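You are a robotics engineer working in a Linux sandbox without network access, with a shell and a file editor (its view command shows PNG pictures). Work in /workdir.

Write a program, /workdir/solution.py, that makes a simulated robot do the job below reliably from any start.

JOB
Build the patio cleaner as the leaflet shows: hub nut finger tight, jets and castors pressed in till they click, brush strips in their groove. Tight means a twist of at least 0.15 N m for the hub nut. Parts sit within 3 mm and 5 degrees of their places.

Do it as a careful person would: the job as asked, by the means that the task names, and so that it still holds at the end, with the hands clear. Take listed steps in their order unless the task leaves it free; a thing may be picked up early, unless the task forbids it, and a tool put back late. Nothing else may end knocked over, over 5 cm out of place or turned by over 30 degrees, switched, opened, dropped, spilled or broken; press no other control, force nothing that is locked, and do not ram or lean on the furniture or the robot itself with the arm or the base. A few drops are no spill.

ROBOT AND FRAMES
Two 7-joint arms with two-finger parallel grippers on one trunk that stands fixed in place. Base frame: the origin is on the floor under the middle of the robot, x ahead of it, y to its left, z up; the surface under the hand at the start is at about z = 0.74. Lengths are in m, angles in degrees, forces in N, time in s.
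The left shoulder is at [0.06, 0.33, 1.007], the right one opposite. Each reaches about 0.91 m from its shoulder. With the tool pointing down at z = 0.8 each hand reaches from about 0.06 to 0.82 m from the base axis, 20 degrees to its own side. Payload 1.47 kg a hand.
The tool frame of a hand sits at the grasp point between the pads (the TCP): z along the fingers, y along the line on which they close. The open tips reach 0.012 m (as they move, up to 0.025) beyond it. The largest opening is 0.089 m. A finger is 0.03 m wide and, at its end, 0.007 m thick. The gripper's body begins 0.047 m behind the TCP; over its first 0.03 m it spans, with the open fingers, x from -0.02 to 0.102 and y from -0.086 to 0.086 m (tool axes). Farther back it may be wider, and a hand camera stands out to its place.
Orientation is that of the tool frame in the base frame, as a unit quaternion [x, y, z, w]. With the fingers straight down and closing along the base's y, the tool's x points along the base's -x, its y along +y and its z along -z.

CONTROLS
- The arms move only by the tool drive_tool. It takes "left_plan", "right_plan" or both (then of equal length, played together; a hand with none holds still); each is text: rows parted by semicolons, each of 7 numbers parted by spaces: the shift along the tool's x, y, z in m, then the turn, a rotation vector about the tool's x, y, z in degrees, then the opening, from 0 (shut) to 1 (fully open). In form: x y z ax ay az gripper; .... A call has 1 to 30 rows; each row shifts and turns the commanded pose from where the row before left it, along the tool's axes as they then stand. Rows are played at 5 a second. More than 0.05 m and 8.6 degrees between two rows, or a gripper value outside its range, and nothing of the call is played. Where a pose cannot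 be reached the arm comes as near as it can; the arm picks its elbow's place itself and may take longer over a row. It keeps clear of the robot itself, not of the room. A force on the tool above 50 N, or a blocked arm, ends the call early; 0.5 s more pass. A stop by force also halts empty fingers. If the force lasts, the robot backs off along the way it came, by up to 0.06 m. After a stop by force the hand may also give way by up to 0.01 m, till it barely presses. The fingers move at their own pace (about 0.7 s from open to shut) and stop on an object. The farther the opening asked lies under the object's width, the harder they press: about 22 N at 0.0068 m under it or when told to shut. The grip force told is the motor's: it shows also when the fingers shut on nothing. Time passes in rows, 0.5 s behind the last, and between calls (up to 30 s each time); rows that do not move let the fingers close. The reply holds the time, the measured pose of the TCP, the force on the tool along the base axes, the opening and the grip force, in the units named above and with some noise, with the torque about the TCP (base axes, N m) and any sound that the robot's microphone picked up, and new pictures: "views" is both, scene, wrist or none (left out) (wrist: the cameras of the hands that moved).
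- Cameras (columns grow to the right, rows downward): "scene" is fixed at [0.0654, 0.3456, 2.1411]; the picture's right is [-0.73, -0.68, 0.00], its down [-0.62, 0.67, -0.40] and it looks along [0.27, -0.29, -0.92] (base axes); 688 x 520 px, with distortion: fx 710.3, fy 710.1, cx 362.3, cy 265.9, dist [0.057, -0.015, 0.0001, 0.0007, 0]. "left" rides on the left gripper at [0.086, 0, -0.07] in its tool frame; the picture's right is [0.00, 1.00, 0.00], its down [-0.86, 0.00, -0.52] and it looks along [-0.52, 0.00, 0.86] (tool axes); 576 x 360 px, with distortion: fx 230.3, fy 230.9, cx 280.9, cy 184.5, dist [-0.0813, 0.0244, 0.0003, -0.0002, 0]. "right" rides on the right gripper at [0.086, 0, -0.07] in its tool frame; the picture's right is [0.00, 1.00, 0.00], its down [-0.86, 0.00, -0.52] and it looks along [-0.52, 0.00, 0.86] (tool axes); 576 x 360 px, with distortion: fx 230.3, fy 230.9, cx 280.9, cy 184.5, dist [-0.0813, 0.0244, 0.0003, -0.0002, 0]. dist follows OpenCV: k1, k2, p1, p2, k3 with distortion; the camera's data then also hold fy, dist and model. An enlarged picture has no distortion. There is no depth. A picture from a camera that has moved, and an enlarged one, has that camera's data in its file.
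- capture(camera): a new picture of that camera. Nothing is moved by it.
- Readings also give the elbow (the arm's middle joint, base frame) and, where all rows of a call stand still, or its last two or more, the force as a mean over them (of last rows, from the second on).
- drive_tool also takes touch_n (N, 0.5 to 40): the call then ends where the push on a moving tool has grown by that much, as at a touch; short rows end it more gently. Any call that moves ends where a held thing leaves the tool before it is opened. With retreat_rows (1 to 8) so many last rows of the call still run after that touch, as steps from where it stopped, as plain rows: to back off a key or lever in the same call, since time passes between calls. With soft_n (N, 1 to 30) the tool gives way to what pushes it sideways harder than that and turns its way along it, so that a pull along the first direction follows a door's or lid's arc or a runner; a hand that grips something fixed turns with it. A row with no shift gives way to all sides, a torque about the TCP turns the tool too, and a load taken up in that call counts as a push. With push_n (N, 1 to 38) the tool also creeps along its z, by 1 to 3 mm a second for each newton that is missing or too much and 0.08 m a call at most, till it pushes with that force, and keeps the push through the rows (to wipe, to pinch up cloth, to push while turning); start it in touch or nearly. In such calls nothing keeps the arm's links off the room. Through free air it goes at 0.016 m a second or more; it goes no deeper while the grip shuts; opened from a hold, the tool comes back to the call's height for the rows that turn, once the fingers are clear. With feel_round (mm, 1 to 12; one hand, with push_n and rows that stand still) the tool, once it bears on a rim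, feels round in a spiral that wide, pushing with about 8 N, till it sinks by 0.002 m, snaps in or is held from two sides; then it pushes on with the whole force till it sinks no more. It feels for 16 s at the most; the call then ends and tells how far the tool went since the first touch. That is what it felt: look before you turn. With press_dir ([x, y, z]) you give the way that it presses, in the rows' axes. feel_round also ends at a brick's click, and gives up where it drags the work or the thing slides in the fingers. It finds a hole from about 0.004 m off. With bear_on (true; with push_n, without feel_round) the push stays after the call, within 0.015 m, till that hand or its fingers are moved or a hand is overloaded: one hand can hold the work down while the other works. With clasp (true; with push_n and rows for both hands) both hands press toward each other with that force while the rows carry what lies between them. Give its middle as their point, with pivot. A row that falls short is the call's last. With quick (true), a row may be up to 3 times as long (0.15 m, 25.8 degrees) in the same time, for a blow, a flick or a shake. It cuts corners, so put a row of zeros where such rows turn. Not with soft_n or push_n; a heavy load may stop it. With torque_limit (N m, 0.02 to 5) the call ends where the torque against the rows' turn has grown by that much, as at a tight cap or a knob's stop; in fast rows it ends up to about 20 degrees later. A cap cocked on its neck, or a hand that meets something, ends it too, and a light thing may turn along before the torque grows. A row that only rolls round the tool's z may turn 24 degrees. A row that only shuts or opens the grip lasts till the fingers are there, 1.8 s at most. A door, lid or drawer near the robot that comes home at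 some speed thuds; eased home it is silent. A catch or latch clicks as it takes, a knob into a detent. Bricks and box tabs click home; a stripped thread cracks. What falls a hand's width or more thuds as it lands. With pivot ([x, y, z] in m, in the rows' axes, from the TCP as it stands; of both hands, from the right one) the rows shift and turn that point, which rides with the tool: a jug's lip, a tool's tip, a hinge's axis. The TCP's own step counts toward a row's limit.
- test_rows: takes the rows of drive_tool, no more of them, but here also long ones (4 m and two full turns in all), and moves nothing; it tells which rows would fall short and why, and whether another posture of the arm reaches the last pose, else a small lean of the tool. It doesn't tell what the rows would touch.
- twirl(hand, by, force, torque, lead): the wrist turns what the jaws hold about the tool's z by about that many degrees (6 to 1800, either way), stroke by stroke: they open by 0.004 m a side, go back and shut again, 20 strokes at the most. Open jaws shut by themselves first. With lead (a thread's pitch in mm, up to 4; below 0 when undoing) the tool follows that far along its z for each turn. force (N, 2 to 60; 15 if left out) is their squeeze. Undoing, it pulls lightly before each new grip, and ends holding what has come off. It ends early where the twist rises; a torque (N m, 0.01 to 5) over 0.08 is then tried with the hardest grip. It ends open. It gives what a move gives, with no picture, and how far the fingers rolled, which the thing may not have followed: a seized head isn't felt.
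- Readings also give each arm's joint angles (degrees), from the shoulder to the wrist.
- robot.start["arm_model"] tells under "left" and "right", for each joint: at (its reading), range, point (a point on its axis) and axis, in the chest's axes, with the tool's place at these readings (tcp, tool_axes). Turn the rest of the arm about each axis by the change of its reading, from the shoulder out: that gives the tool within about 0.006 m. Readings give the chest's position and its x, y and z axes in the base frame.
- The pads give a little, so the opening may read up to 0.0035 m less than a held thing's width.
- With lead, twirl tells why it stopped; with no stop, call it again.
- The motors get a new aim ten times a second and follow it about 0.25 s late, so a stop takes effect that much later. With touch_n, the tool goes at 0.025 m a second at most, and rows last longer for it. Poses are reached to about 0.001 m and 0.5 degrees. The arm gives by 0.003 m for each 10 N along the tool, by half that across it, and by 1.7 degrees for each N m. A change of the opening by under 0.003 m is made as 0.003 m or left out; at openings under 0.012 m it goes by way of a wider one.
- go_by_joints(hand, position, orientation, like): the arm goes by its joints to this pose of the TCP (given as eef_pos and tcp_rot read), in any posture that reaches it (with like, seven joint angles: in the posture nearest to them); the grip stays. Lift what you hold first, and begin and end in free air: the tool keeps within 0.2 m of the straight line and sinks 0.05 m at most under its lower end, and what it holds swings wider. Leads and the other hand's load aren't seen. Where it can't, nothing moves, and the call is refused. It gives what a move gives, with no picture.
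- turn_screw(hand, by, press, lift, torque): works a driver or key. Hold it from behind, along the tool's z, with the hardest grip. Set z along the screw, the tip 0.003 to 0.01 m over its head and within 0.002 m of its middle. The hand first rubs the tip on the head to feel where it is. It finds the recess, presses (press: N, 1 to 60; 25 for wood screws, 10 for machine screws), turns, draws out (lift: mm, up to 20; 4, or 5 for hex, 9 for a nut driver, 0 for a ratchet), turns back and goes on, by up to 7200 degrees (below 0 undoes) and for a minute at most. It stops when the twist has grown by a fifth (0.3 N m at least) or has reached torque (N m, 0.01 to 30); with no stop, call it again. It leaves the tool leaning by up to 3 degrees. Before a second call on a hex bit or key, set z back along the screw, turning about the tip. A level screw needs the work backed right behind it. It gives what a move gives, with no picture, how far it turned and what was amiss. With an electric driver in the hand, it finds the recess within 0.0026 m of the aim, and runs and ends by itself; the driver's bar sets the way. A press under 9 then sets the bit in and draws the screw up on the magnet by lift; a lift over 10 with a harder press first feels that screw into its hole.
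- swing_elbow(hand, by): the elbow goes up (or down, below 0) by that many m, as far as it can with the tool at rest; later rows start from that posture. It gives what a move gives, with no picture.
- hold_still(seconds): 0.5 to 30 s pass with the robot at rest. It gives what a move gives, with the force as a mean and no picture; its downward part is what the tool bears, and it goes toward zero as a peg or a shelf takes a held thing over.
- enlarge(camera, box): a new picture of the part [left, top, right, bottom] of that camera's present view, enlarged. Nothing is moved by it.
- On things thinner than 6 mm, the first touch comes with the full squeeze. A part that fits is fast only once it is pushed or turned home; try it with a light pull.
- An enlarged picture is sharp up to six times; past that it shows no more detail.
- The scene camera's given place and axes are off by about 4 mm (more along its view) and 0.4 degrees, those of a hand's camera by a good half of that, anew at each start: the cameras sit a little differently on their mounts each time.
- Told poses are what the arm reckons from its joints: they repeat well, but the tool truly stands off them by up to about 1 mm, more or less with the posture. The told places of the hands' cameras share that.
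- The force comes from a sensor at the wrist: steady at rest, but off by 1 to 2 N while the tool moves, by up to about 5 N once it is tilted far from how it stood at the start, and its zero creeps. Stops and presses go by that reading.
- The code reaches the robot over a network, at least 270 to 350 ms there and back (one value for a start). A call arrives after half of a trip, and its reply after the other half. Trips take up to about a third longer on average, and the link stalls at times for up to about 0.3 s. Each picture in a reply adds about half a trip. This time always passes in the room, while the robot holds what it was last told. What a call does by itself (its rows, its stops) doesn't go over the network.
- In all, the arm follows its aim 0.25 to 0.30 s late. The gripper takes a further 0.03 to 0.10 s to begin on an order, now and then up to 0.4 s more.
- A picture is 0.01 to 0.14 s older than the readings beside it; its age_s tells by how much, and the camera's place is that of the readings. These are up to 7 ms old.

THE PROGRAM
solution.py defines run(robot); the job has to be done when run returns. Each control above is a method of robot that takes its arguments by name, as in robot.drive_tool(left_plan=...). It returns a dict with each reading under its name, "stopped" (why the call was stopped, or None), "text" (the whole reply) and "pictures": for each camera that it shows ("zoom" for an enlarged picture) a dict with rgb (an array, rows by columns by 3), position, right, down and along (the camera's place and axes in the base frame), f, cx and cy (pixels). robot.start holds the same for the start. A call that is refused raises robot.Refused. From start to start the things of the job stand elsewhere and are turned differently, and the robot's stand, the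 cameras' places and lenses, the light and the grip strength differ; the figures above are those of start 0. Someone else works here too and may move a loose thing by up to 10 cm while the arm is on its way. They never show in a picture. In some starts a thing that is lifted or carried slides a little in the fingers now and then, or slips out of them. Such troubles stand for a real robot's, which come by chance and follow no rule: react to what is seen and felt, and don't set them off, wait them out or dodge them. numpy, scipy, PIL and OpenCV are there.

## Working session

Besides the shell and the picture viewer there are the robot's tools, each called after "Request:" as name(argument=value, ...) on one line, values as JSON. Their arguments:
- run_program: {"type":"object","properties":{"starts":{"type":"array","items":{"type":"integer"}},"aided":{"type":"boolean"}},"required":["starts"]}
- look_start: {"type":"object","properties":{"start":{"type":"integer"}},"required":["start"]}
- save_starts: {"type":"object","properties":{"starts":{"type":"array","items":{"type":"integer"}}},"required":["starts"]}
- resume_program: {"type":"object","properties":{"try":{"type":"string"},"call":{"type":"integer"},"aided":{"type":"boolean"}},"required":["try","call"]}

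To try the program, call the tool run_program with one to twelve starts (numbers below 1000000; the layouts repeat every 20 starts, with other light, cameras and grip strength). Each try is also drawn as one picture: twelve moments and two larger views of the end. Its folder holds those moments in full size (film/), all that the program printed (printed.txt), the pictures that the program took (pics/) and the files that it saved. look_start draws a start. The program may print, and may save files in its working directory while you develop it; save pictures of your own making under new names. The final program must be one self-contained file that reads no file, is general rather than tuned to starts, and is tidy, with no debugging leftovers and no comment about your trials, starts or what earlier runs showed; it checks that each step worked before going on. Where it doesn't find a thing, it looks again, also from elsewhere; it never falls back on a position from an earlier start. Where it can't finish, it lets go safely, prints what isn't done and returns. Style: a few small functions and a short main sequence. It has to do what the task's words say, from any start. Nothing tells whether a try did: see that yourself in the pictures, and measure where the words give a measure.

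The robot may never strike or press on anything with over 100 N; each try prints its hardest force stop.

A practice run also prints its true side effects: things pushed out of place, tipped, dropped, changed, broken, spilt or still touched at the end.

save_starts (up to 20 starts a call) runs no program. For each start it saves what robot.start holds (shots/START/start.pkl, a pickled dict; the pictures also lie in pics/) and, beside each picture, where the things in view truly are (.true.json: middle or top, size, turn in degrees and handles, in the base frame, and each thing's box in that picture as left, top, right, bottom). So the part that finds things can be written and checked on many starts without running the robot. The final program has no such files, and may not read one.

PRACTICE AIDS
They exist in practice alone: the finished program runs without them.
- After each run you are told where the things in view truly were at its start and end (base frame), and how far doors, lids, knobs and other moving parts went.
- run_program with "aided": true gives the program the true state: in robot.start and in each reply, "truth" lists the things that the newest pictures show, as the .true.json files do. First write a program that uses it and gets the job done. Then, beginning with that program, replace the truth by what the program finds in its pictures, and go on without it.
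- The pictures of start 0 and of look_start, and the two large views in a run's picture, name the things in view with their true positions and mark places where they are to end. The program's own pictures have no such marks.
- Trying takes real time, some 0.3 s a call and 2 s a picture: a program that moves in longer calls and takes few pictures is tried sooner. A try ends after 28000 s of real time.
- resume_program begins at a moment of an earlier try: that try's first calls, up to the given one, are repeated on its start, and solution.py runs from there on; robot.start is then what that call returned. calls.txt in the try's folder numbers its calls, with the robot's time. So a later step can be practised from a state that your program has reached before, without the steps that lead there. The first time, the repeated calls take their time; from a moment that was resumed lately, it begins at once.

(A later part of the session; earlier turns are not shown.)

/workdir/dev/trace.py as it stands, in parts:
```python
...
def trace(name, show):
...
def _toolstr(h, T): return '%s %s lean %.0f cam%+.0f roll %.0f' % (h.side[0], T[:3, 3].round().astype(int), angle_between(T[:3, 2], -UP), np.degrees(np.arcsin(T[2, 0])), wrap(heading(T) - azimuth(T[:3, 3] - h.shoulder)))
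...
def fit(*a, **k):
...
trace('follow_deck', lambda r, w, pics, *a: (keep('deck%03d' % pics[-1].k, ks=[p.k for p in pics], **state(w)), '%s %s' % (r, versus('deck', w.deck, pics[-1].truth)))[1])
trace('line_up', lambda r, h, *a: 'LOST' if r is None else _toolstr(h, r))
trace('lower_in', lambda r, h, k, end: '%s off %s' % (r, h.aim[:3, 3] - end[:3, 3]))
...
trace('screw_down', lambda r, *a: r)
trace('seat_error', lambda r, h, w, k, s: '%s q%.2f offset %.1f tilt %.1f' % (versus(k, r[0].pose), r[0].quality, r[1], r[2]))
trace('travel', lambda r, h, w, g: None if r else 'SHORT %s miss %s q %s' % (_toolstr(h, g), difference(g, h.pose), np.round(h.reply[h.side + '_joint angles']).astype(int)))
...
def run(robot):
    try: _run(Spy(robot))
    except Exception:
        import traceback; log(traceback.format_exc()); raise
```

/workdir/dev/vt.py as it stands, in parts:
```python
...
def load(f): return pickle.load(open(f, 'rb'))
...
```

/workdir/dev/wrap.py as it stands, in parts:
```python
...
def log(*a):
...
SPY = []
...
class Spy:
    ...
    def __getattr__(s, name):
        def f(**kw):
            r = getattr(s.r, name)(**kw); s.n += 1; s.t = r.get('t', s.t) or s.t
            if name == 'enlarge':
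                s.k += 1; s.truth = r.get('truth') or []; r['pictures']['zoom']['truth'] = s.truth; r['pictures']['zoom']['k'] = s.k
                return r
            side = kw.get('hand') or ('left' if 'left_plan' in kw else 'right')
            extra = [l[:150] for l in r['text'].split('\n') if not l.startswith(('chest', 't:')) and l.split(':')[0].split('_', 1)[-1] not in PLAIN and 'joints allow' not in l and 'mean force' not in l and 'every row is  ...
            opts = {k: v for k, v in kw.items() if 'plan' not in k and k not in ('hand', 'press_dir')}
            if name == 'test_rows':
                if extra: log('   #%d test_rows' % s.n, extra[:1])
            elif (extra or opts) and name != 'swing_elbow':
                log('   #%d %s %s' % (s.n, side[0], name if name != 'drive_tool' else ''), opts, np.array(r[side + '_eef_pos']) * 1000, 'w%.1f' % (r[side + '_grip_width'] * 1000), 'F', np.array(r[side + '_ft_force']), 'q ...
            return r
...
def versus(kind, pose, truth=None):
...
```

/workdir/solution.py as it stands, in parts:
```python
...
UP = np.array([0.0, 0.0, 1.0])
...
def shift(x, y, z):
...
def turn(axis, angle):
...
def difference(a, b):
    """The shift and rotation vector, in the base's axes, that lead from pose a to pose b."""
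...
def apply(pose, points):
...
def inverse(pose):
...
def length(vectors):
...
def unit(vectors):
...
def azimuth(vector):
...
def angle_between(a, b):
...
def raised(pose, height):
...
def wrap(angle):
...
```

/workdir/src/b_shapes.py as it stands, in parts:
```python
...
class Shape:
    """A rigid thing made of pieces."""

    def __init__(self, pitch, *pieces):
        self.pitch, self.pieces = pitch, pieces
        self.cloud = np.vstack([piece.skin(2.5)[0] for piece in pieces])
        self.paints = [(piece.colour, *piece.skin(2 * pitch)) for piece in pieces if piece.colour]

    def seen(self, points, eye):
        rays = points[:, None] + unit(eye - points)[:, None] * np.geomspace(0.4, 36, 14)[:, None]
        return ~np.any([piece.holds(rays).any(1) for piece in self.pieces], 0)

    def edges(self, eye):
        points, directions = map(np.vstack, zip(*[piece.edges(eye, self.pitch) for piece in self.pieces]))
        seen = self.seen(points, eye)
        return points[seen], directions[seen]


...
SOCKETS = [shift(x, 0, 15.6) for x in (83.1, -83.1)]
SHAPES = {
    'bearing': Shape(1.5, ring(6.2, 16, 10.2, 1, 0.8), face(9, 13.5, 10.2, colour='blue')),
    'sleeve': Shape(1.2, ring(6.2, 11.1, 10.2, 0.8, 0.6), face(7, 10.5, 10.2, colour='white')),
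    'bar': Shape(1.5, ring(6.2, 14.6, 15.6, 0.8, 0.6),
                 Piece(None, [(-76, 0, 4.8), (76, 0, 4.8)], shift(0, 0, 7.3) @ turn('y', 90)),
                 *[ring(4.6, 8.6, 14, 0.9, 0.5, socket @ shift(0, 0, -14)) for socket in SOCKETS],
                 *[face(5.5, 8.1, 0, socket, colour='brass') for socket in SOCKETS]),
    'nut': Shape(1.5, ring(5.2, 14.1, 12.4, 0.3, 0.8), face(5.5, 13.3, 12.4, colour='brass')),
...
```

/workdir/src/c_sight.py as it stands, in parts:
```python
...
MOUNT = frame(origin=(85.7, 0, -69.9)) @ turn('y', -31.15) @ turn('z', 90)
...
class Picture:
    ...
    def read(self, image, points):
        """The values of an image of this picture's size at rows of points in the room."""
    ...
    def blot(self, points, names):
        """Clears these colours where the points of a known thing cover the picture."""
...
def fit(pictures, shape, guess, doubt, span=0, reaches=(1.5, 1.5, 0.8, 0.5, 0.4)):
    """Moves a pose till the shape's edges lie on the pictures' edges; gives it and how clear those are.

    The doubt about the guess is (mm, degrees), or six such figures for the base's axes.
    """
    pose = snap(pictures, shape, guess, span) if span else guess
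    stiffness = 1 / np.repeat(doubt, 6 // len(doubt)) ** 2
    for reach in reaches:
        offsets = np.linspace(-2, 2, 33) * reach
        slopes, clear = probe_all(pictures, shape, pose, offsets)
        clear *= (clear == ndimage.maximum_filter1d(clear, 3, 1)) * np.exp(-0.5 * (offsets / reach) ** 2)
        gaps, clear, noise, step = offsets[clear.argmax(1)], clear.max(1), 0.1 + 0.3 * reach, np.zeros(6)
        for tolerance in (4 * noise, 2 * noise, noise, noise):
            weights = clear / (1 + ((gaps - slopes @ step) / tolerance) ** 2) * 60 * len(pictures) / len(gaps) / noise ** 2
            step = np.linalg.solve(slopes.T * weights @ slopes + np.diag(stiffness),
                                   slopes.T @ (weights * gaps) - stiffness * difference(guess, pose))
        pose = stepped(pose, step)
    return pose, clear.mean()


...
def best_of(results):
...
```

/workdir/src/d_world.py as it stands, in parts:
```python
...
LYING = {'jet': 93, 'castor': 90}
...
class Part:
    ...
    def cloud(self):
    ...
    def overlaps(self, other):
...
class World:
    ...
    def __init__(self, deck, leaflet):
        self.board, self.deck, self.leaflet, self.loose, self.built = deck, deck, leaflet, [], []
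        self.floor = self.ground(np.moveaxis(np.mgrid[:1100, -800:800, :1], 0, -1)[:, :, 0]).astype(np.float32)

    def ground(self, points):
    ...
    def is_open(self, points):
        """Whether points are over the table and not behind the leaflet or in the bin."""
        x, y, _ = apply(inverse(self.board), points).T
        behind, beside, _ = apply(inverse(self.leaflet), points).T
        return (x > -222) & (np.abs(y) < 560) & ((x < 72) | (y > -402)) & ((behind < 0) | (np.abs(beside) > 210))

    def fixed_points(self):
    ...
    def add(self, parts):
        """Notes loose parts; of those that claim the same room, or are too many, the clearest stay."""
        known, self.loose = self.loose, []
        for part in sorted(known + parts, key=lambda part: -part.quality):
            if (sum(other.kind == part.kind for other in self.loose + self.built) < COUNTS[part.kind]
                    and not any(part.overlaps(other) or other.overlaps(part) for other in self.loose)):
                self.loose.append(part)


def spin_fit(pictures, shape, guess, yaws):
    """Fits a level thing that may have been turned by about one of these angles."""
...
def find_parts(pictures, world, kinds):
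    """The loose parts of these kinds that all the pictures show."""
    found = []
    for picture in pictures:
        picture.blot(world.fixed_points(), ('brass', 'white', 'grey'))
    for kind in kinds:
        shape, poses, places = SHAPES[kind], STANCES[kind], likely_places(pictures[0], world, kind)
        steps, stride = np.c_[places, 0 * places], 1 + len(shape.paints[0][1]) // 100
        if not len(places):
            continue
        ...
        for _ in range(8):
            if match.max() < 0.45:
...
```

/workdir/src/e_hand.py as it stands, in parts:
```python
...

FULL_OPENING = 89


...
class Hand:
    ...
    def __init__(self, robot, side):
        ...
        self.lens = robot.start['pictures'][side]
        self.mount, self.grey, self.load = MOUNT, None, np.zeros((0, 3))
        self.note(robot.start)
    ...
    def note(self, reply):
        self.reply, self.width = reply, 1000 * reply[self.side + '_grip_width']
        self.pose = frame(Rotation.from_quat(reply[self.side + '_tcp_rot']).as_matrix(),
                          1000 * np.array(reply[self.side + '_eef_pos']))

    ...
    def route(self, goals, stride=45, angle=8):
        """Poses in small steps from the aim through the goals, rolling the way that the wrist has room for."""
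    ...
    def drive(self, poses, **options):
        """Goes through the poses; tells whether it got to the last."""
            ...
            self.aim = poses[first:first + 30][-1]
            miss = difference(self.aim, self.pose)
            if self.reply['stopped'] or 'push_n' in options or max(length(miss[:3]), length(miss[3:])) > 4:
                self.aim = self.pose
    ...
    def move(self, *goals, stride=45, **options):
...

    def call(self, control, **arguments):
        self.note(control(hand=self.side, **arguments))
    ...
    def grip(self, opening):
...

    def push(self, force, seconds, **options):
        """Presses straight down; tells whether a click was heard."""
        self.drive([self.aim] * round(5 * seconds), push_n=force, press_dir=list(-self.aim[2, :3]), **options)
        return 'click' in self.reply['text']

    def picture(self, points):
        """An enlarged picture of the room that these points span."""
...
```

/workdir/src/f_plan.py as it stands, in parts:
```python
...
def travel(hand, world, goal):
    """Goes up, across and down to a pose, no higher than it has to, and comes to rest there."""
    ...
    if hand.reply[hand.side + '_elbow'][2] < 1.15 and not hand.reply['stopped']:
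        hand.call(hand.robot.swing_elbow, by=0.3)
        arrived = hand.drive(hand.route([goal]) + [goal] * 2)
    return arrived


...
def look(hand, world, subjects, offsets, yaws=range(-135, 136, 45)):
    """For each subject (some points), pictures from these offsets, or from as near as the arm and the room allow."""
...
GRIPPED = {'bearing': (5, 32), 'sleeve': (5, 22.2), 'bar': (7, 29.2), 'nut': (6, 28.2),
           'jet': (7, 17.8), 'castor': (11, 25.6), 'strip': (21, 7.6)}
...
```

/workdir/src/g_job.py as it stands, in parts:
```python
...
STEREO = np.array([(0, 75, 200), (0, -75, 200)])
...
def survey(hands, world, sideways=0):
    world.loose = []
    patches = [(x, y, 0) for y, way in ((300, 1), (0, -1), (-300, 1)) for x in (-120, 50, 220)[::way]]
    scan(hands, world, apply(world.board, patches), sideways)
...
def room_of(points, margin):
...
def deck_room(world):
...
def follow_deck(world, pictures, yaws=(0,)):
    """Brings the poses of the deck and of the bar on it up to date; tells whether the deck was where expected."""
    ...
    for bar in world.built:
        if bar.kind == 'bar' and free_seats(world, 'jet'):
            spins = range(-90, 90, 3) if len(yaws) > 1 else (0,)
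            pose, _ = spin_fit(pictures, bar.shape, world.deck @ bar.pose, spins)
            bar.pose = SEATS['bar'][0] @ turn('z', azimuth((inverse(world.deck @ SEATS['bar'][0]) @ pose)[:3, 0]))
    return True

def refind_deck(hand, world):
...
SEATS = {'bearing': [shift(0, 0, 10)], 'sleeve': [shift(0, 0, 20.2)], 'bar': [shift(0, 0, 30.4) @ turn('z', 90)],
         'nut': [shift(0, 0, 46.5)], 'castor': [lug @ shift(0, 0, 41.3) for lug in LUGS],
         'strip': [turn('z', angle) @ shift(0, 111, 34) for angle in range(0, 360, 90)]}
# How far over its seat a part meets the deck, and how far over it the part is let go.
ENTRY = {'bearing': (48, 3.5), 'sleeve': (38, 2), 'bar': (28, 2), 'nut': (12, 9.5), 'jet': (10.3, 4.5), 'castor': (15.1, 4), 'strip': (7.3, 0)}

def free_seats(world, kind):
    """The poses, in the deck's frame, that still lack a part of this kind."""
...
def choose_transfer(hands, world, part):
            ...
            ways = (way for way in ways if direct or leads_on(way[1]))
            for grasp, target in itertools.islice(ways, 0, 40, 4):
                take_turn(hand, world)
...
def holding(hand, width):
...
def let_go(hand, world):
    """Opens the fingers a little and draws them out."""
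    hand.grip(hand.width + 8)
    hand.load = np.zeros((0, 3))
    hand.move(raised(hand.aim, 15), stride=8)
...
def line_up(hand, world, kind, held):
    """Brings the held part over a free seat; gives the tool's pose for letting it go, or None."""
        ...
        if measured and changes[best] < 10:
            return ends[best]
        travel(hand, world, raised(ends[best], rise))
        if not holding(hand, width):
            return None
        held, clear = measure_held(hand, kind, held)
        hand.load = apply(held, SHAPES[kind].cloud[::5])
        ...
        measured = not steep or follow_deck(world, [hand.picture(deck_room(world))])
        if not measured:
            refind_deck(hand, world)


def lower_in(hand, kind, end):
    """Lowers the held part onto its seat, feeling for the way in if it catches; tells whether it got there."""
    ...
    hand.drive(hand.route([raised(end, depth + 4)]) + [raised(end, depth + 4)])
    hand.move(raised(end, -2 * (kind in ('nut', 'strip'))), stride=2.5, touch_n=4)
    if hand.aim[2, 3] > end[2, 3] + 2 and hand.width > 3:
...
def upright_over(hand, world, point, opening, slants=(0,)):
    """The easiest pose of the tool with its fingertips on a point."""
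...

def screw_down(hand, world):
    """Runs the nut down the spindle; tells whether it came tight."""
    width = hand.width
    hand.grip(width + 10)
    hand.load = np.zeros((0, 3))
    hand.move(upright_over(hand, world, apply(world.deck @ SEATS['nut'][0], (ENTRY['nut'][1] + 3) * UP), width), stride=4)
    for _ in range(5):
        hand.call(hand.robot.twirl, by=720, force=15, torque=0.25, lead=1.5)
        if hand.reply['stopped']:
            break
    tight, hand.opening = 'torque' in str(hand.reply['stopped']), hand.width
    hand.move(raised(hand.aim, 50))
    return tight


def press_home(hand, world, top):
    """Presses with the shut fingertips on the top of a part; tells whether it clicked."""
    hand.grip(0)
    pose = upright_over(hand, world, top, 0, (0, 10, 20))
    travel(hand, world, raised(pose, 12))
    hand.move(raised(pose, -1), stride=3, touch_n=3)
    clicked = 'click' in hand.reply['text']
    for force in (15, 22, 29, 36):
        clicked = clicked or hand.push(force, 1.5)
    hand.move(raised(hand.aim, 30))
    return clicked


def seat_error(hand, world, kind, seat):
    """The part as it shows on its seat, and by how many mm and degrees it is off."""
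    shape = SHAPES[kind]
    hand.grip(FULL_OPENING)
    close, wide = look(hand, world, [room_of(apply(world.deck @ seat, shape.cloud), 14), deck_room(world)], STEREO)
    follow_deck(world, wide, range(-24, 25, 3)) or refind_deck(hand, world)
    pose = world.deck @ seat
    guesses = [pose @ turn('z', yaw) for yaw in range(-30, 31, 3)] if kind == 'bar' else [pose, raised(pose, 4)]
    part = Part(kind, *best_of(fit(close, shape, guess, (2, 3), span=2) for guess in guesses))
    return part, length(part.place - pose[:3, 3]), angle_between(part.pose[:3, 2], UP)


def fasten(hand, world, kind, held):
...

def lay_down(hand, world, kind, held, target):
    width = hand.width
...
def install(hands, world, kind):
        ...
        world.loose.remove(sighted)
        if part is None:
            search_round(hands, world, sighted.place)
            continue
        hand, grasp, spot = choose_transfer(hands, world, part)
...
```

```bash
cd /workdir; python3 - <<'E'
s=open('src/b_shapes.py').read()
s=s.replace('''    """A rigid thing made of pieces."""

    def __init__(self, pitch, *pieces):
        self.pitch, self.pieces = pitch, pieces''','''    """A rigid thing made of pieces. The gain makes up for edges that are faint by nature."""

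    def __init__(self, pitch, *pieces, gain=1):
        self.pitch, self.pieces, self.gain = pitch, pieces, gain''')
s=s.replace("colour='brass') for socket in SOCKETS]),","colour='brass') for socket in SOCKETS], gain=1.3),")
open('src/b_shapes.py','w').write(s)
s=open('src/c_sight.py').read()
s=s.replace("return pose, clear.mean()","return pose, shape.gain * clear.mean()")
open('src/c_sight.py','w').write(s)

s=open('src/e_hand.py').read()
s=s.replace("""            miss = difference(self.aim, self.pose)
            if self.reply['stopped'] or 'push_n' in options or max(length(miss[:3]), length(miss[3:])) > 4:""","""            if self.reply['stopped'] or 'push_n' in options or 'out of reach' in self.reply['text']:""")
s=s.replace('''    def call(self, control''','''    def rest_at(self, goal):
        """Waits till the arm has caught up with its aim."""
        for _ in range(4):
            if length(difference(goal, self.pose)) < 2 or not self.drive([self.aim] * 2):
                break

    def call(self, control''')
s=s.replace("def rest_at(self, goal):","def catch_up(self):").replace("difference(goal, self.pose)) < 2","difference(self.aim, self.pose)) < 2")
a=s.index('    def push('); b=s.index('    def picture')
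s=s[:a]+'''    def push(self, force, seconds, **options):
        """Presses down, aimed a little inward because the arm gives outward under the load."""
        way = -UP - 0.2 * unit((self.aim[:3, 3] - self.shoulder) * (1, 1, 0))
        self.drive([self.aim] * round(5 * seconds), push_n=force, press_dir=list(unit(way) @ self.aim[:3, :3]), **options)

'''+s[b:]
s=s.replace("""        self.reply, self.width = reply, 1000 * reply[self.side + '_grip_width']
""","""        self.reply, self.width = reply, 1000 * reply[self.side + '_grip_width']
        self.clicked |= 'heard: snap' in reply['text'] or 'heard: click' in reply['text']
""")
s=s.replace("self.mount, self.grey, self.load = MOUNT, None, np.zeros((0, 3))","self.mount, self.grey, self.load, self.clicked = MOUNT, None, NOTHING, False")
s=s.replace("FULL_OPENING = 89","FULL_OPENING = 89\nNOTHING = np.zeros((0, 3))")
open('src/e_hand.py','w').write(s)

s=open('src/f_plan.py').read()
s=s.replace("""        arrived = hand.drive(hand.route([goal]) + [goal] * 2)
    return arrived""","""        arrived = hand.drive(hand.route([goal]) + [goal] * 2)
    hand.catch_up()
    return arrived""")
s=s.replace("""        hand.call(hand.robot.swing_elbow, by=0.3)
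        arrived = hand.drive(hand.route([goal]) + [goal] * 2)
""","""        hand.note(hand.robot.swing_elbow(hand=hand.side, by=0.3))
""")
open('src/f_plan.py','w').write(s)

s=open('src/d_world.py').read()
s=s.replace("deck, deck, leaflet, [], []\n","deck, deck, leaflet, [], []\n        self.phantoms = []\n")
s=s.replace("""        known, self.loose = self.loose, []
""","""        known, self.loose = self.loose, []
        parts = [part for part in parts if not any(other.kind == part.kind and other.overlaps(part) for other in self.phantoms)]
""")
s=s.replace("""        picture.blot(world.fixed_points(), ('brass', 'white', 'grey'))
""","""        picture.blot(world.fixed_points(), ('brass', 'white', 'grey'))
        for part in world.built:
            picture.blot(apply(world.deck, part.cloud), picture.colours)
""")
s=s.replace("return (x > -222)","return (x > -215)")
open('src/d_world.py','w').write(s)

s=open('src/g_job.py').read()
s=s.replace("np.zeros((0, 3))","NOTHING")
s=s.replace("world.loose = []\n    patches","world.loose, world.phantoms = [], []\n    patches")
s=s.replace("spins = range(-90, 90, 3) if len(yaws) > 1 else (0,)\n            pose, _ = spin_fit(pictures, bar.shape, world.deck @ bar.pose, spins)","pose, _ = spin_fit(pictures, bar.shape, world.deck @ bar.pose, yaws)")
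s=s.replace("if bar.kind == 'bar' and free_seats(world, 'jet'):","if bar.kind == 'bar':")
s=s.replace("""            bar.pose = SEATS['bar'][0] @ turn('z', azimuth((inverse(world.deck @ SEATS['bar'][0]) @ pose)[:3, 0]))
""","""            spin = turn('z', azimuth(pose[:3, 0]) - azimuth((world.deck @ bar.pose)[:3, 0]))
            for part in world.built:
                if part.kind in ('bar', 'jet'):
                    part.pose = spin @ part.pose
""")
s=s.replace("shift(0, 0, 46.5)], 'castor': [lug @ shift(0, 0, 41.3)","shift(0, 0, 47.2)], 'castor': [lug @ shift(0, 0, 42)")
s=s.replace("'bearing': (48, 3.5), 'sleeve': (38, 2), 'bar': (28, 2), 'nut': (12, 9.5), 'jet': (10.3, 4.5), 'castor': (15.1, 4)","'bearing': (48, 5), 'sleeve': (38, 2), 'bar': (28, 2), 'nut': (11, 8.8), 'jet': (10.3, 4.5), 'castor': (14.5, 4)")
s=s.replace("itertools.islice(ways, 0, 40, 4)","itertools.islice(ways, 0, 160, 8)")
s=s.replace("stride=2.5, touch_n=4)","stride=2, touch_n=4 if kind == 'nut' else 6)")
a=s.index('def screw_down'); b=s.index('def lay_down(')
s=s[:a]+'''def screw_down(hand, world):
    """Runs the nut down the spindle; tells whether it came tight."""
    width = GRIPPED['nut'][1]
    hand.grip(width + 10)
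    hand.load = NOTHING
    hand.move(upright_over(hand, world, apply(world.deck @ SEATS['nut'][0], (ENTRY['nut'][1] + 4.5) * UP), width), stride=4)
    hand.grip(0)
    for _ in range(5 * holding(hand, width)):
        hand.call(hand.robot.twirl, by=720, force=15, torque=0.25, lead=1.5)
        if hand.reply['stopped']:
            break
    tight = 'torque asked for' in str(hand.reply['stopped'])
    hand.grip(width + 14)
    hand.move(raised(hand.aim, 50))
    return tight


def press_home(hand, world, top):
    """Presses with the shut fingertips on the top of a part, harder and harder till it clicks."""
    hand.grip(0)
    pose = upright_over(hand, world, top, 0, (0, 10, 20))
    travel(hand, world, raised(pose, 12))
    hand.move(pose, stride=3, touch_n=3)
    for force in (14, 19, 24, 30, 36):
        if not hand.clicked and hand.aim[2, 3] > pose[2, 3] - 9:
            hand.push(force, 1.4)
    hand.move(raised(hand.aim, 30))
    return hand.clicked


def nearest_seat(world, kind, place):
    return min(free_seats(world, kind), key=lambda seat: length(seat[:3, 3] - place))


def look_at_seat(hand, world, kind, seat):
    """The seat as it lies now, and the part as it shows there."""
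    shape = SHAPES[kind]
    hand.grip(FULL_OPENING)
    for _ in range(3):
        expected = world.deck @ seat
        close, wide = look(hand, world, [room_of(apply(expected, shape.cloud), 14), deck_room(world)], STEREO)
        followed = follow_deck(world, wide, range(-24, 25, 3))
        if not followed:
            refind_deck(hand, world)
        seat = nearest_seat(world, kind, seat[:3, 3])
        pose = world.deck @ seat
        if followed and length(pose[:3, 3] - expected[:3, 3]) < 12:
            break
    guesses = [pose @ turn('z', yaw) for yaw in range(-30, 31, 3)] if kind == 'bar' else [pose, raised(pose, 4)]
    return seat, Part(kind, *best_of(fit(close, shape, guess, (2, 3), span=2) for guess in guesses))


def sits_right(part, pose):
    offset = part.place - pose[:3, 3]
    return (part.quality > 0.35 and length(offset[:2]) < 4 and abs(offset[2]) < 2.2
            and angle_between(part.pose[:3, 2], UP) < (2 if part.kind == 'strip' else 4.5))


def fasten(hand, world, kind, held):
    """Puts the held part on a seat, makes it fast and checks it."""
    hand.clicked = False
    for _ in range(3):
        end, held = line_up(hand, world, kind, held)
        if end is None:
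            return False
        if lower_in(hand, kind, end):
            break
        hand.move(raised(hand.aim, 15))
    place = apply(hand.aim, held[:3, 3])
    seat = nearest_seat(world, kind, apply(inverse(world.deck), place))
    if kind == 'nut':
        fast = screw_down(hand, world)
    else:
        let_go(hand, world)
        fast = kind not in LYING
    for _ in range(3):
        if kind in LYING and not fast:
            fast = press_home(hand, world, np.r_[place[:2], (world.deck @ seat)[2, 3] + SHAPES[kind].cloud[:, 2].max()])
        seat, part = look_at_seat(hand, world, kind, seat)
        if fast or part.quality < 0.35:
            break
        place = part.place
    if sits_right(part, world.deck @ seat):
        world.built.append(Part(kind, inverse(world.deck) @ part.pose if kind == 'bar' else seat))
        return True
    world.add([part] * int(part.quality > 0.35))
    return False


'''+s[b:]
s=s.replace("""            return ends[best]
        travel(hand, world, raised(ends[best], rise))
        if not holding(hand, width):
            return None
""","""            return ends[best], held
        travel(hand, world, raised(ends[best], rise))
        if not holding(hand, width):
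            break
""").replace("""        if not measured:
            refind_deck(hand, world)
""","""        if not measured:
            refind_deck(hand, world)
    return None, held
""")
s=s.replace("""        if part is None:
            search_round""","""        if part is None:
            world.phantoms.append(sighted)
            search_round""")
open('src/g_job.py','w').write(s)

s=open('dev/trace.py').read()
s=s.replace("'LOST' if r is None else _toolstr(h, r))","'LOST' if r[0] is None else _toolstr(h, r[0]))")
s=s.replace("trace('seat_error', lambda r, h, w, k, s: '%s q%.2f offset %.1f tilt %.1f' % (versus(k, r[0].pose), r[0].quality, r[1], r[2]))","trace('look_at_seat', lambda r, h, w, k, s: '%s q%.2f off %s %s' % (versus(k, r[1].pose), r[1].quality, r[1].place - (w.deck @ r[0])[:3, 3], ['bar %.1f' % azimuth(p.pose[:3, 0]) for p in w.built if p.kind == 'bar' and k == 'jet']))")
s=s.replace("    except Exception:","""    except Exception:""")
s+='''    finally:
        T = robot.capture(camera='scene').get('truth') or []
        log('END', SPY[0].n, [(t['name'].split()[-1], t['centre'], t['yaw'], t['tilt']) for t in T if 'deck' in t['name'] or 'bar' in t['name']])
'''
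open('dev/trace.py','w').write(s)
s=open('dev/wrap.py').read()
s=s.replace("and 'mean force' not in l","and 'mean force' not in l and 'stops so far' not in l")
s=s.replace("extra = [l[:150] for l","extra = ['touched' if 'changed by as much' in l else l[:150] for l")
open('dev/wrap.py','w').write(s)
E
cat > dev/sum.py <<'E'
import sys,glob,re
for d in sorted(glob.glob(f'/workdir/runs/{sys.argv[1]}_start*'),key=lambda d:int(d.split('start')[-1])):
    L=open(d+'/log.txt').read().split('\n'); out=[]; ev=[]
    for l in L:
        t=l.split()[0].split('.')[0] if l.strip() else ''
        if 'inspect' in l and 'NONE' in l: ev.append('none@'+t)
        elif 'choose_transfer' in l and 'NONE' in l: ev.append('NOPLAN@'+t)
        elif 'RELAY' in l: ev.append('relay')
        elif ' pick ' in l and 'FAILED' in l: ev.append('pickfail@'+t)
        elif 'LOST' in l: ev.append('LOST@'+t)
        elif 'feel_round' in l: ev.append('f')
        elif re.search(r'(lower_in|press_home|screw_down|follow_deck) .*\] False',l): ev.append(l.split()[1]+'F@'+t)
        elif 'SHORT' in l: ev.append('short@'+t)
        elif 'blocked' in l or 'above 50' in l: ev.append('BLOCK@'+t)
        elif 'thud' in l: ev.append('thud@'+t)
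        elif 'look_at_seat' in l: ev.append('.')
        elif '========' in l: out.append(l.split()[-2][:3]+('' if l.endswith('True') else '!FAIL')+''.join(' '+e for e in ev if ev!=['.']).replace(' .','.')); ev=[]
        elif 'Error' in l: ev.append(l)
        elif ' END ' in l: ev.append('END %ss'%t)
    print(d.split('start')[-1]+':',' | '.join(out),ev)
E
dev/mk.sh src/[a-g]_*.py dev/wrap.py dev/trace.py; python3 -m pyflakes solution.py 2>/dev/null | head
```

```text
(no output)
```

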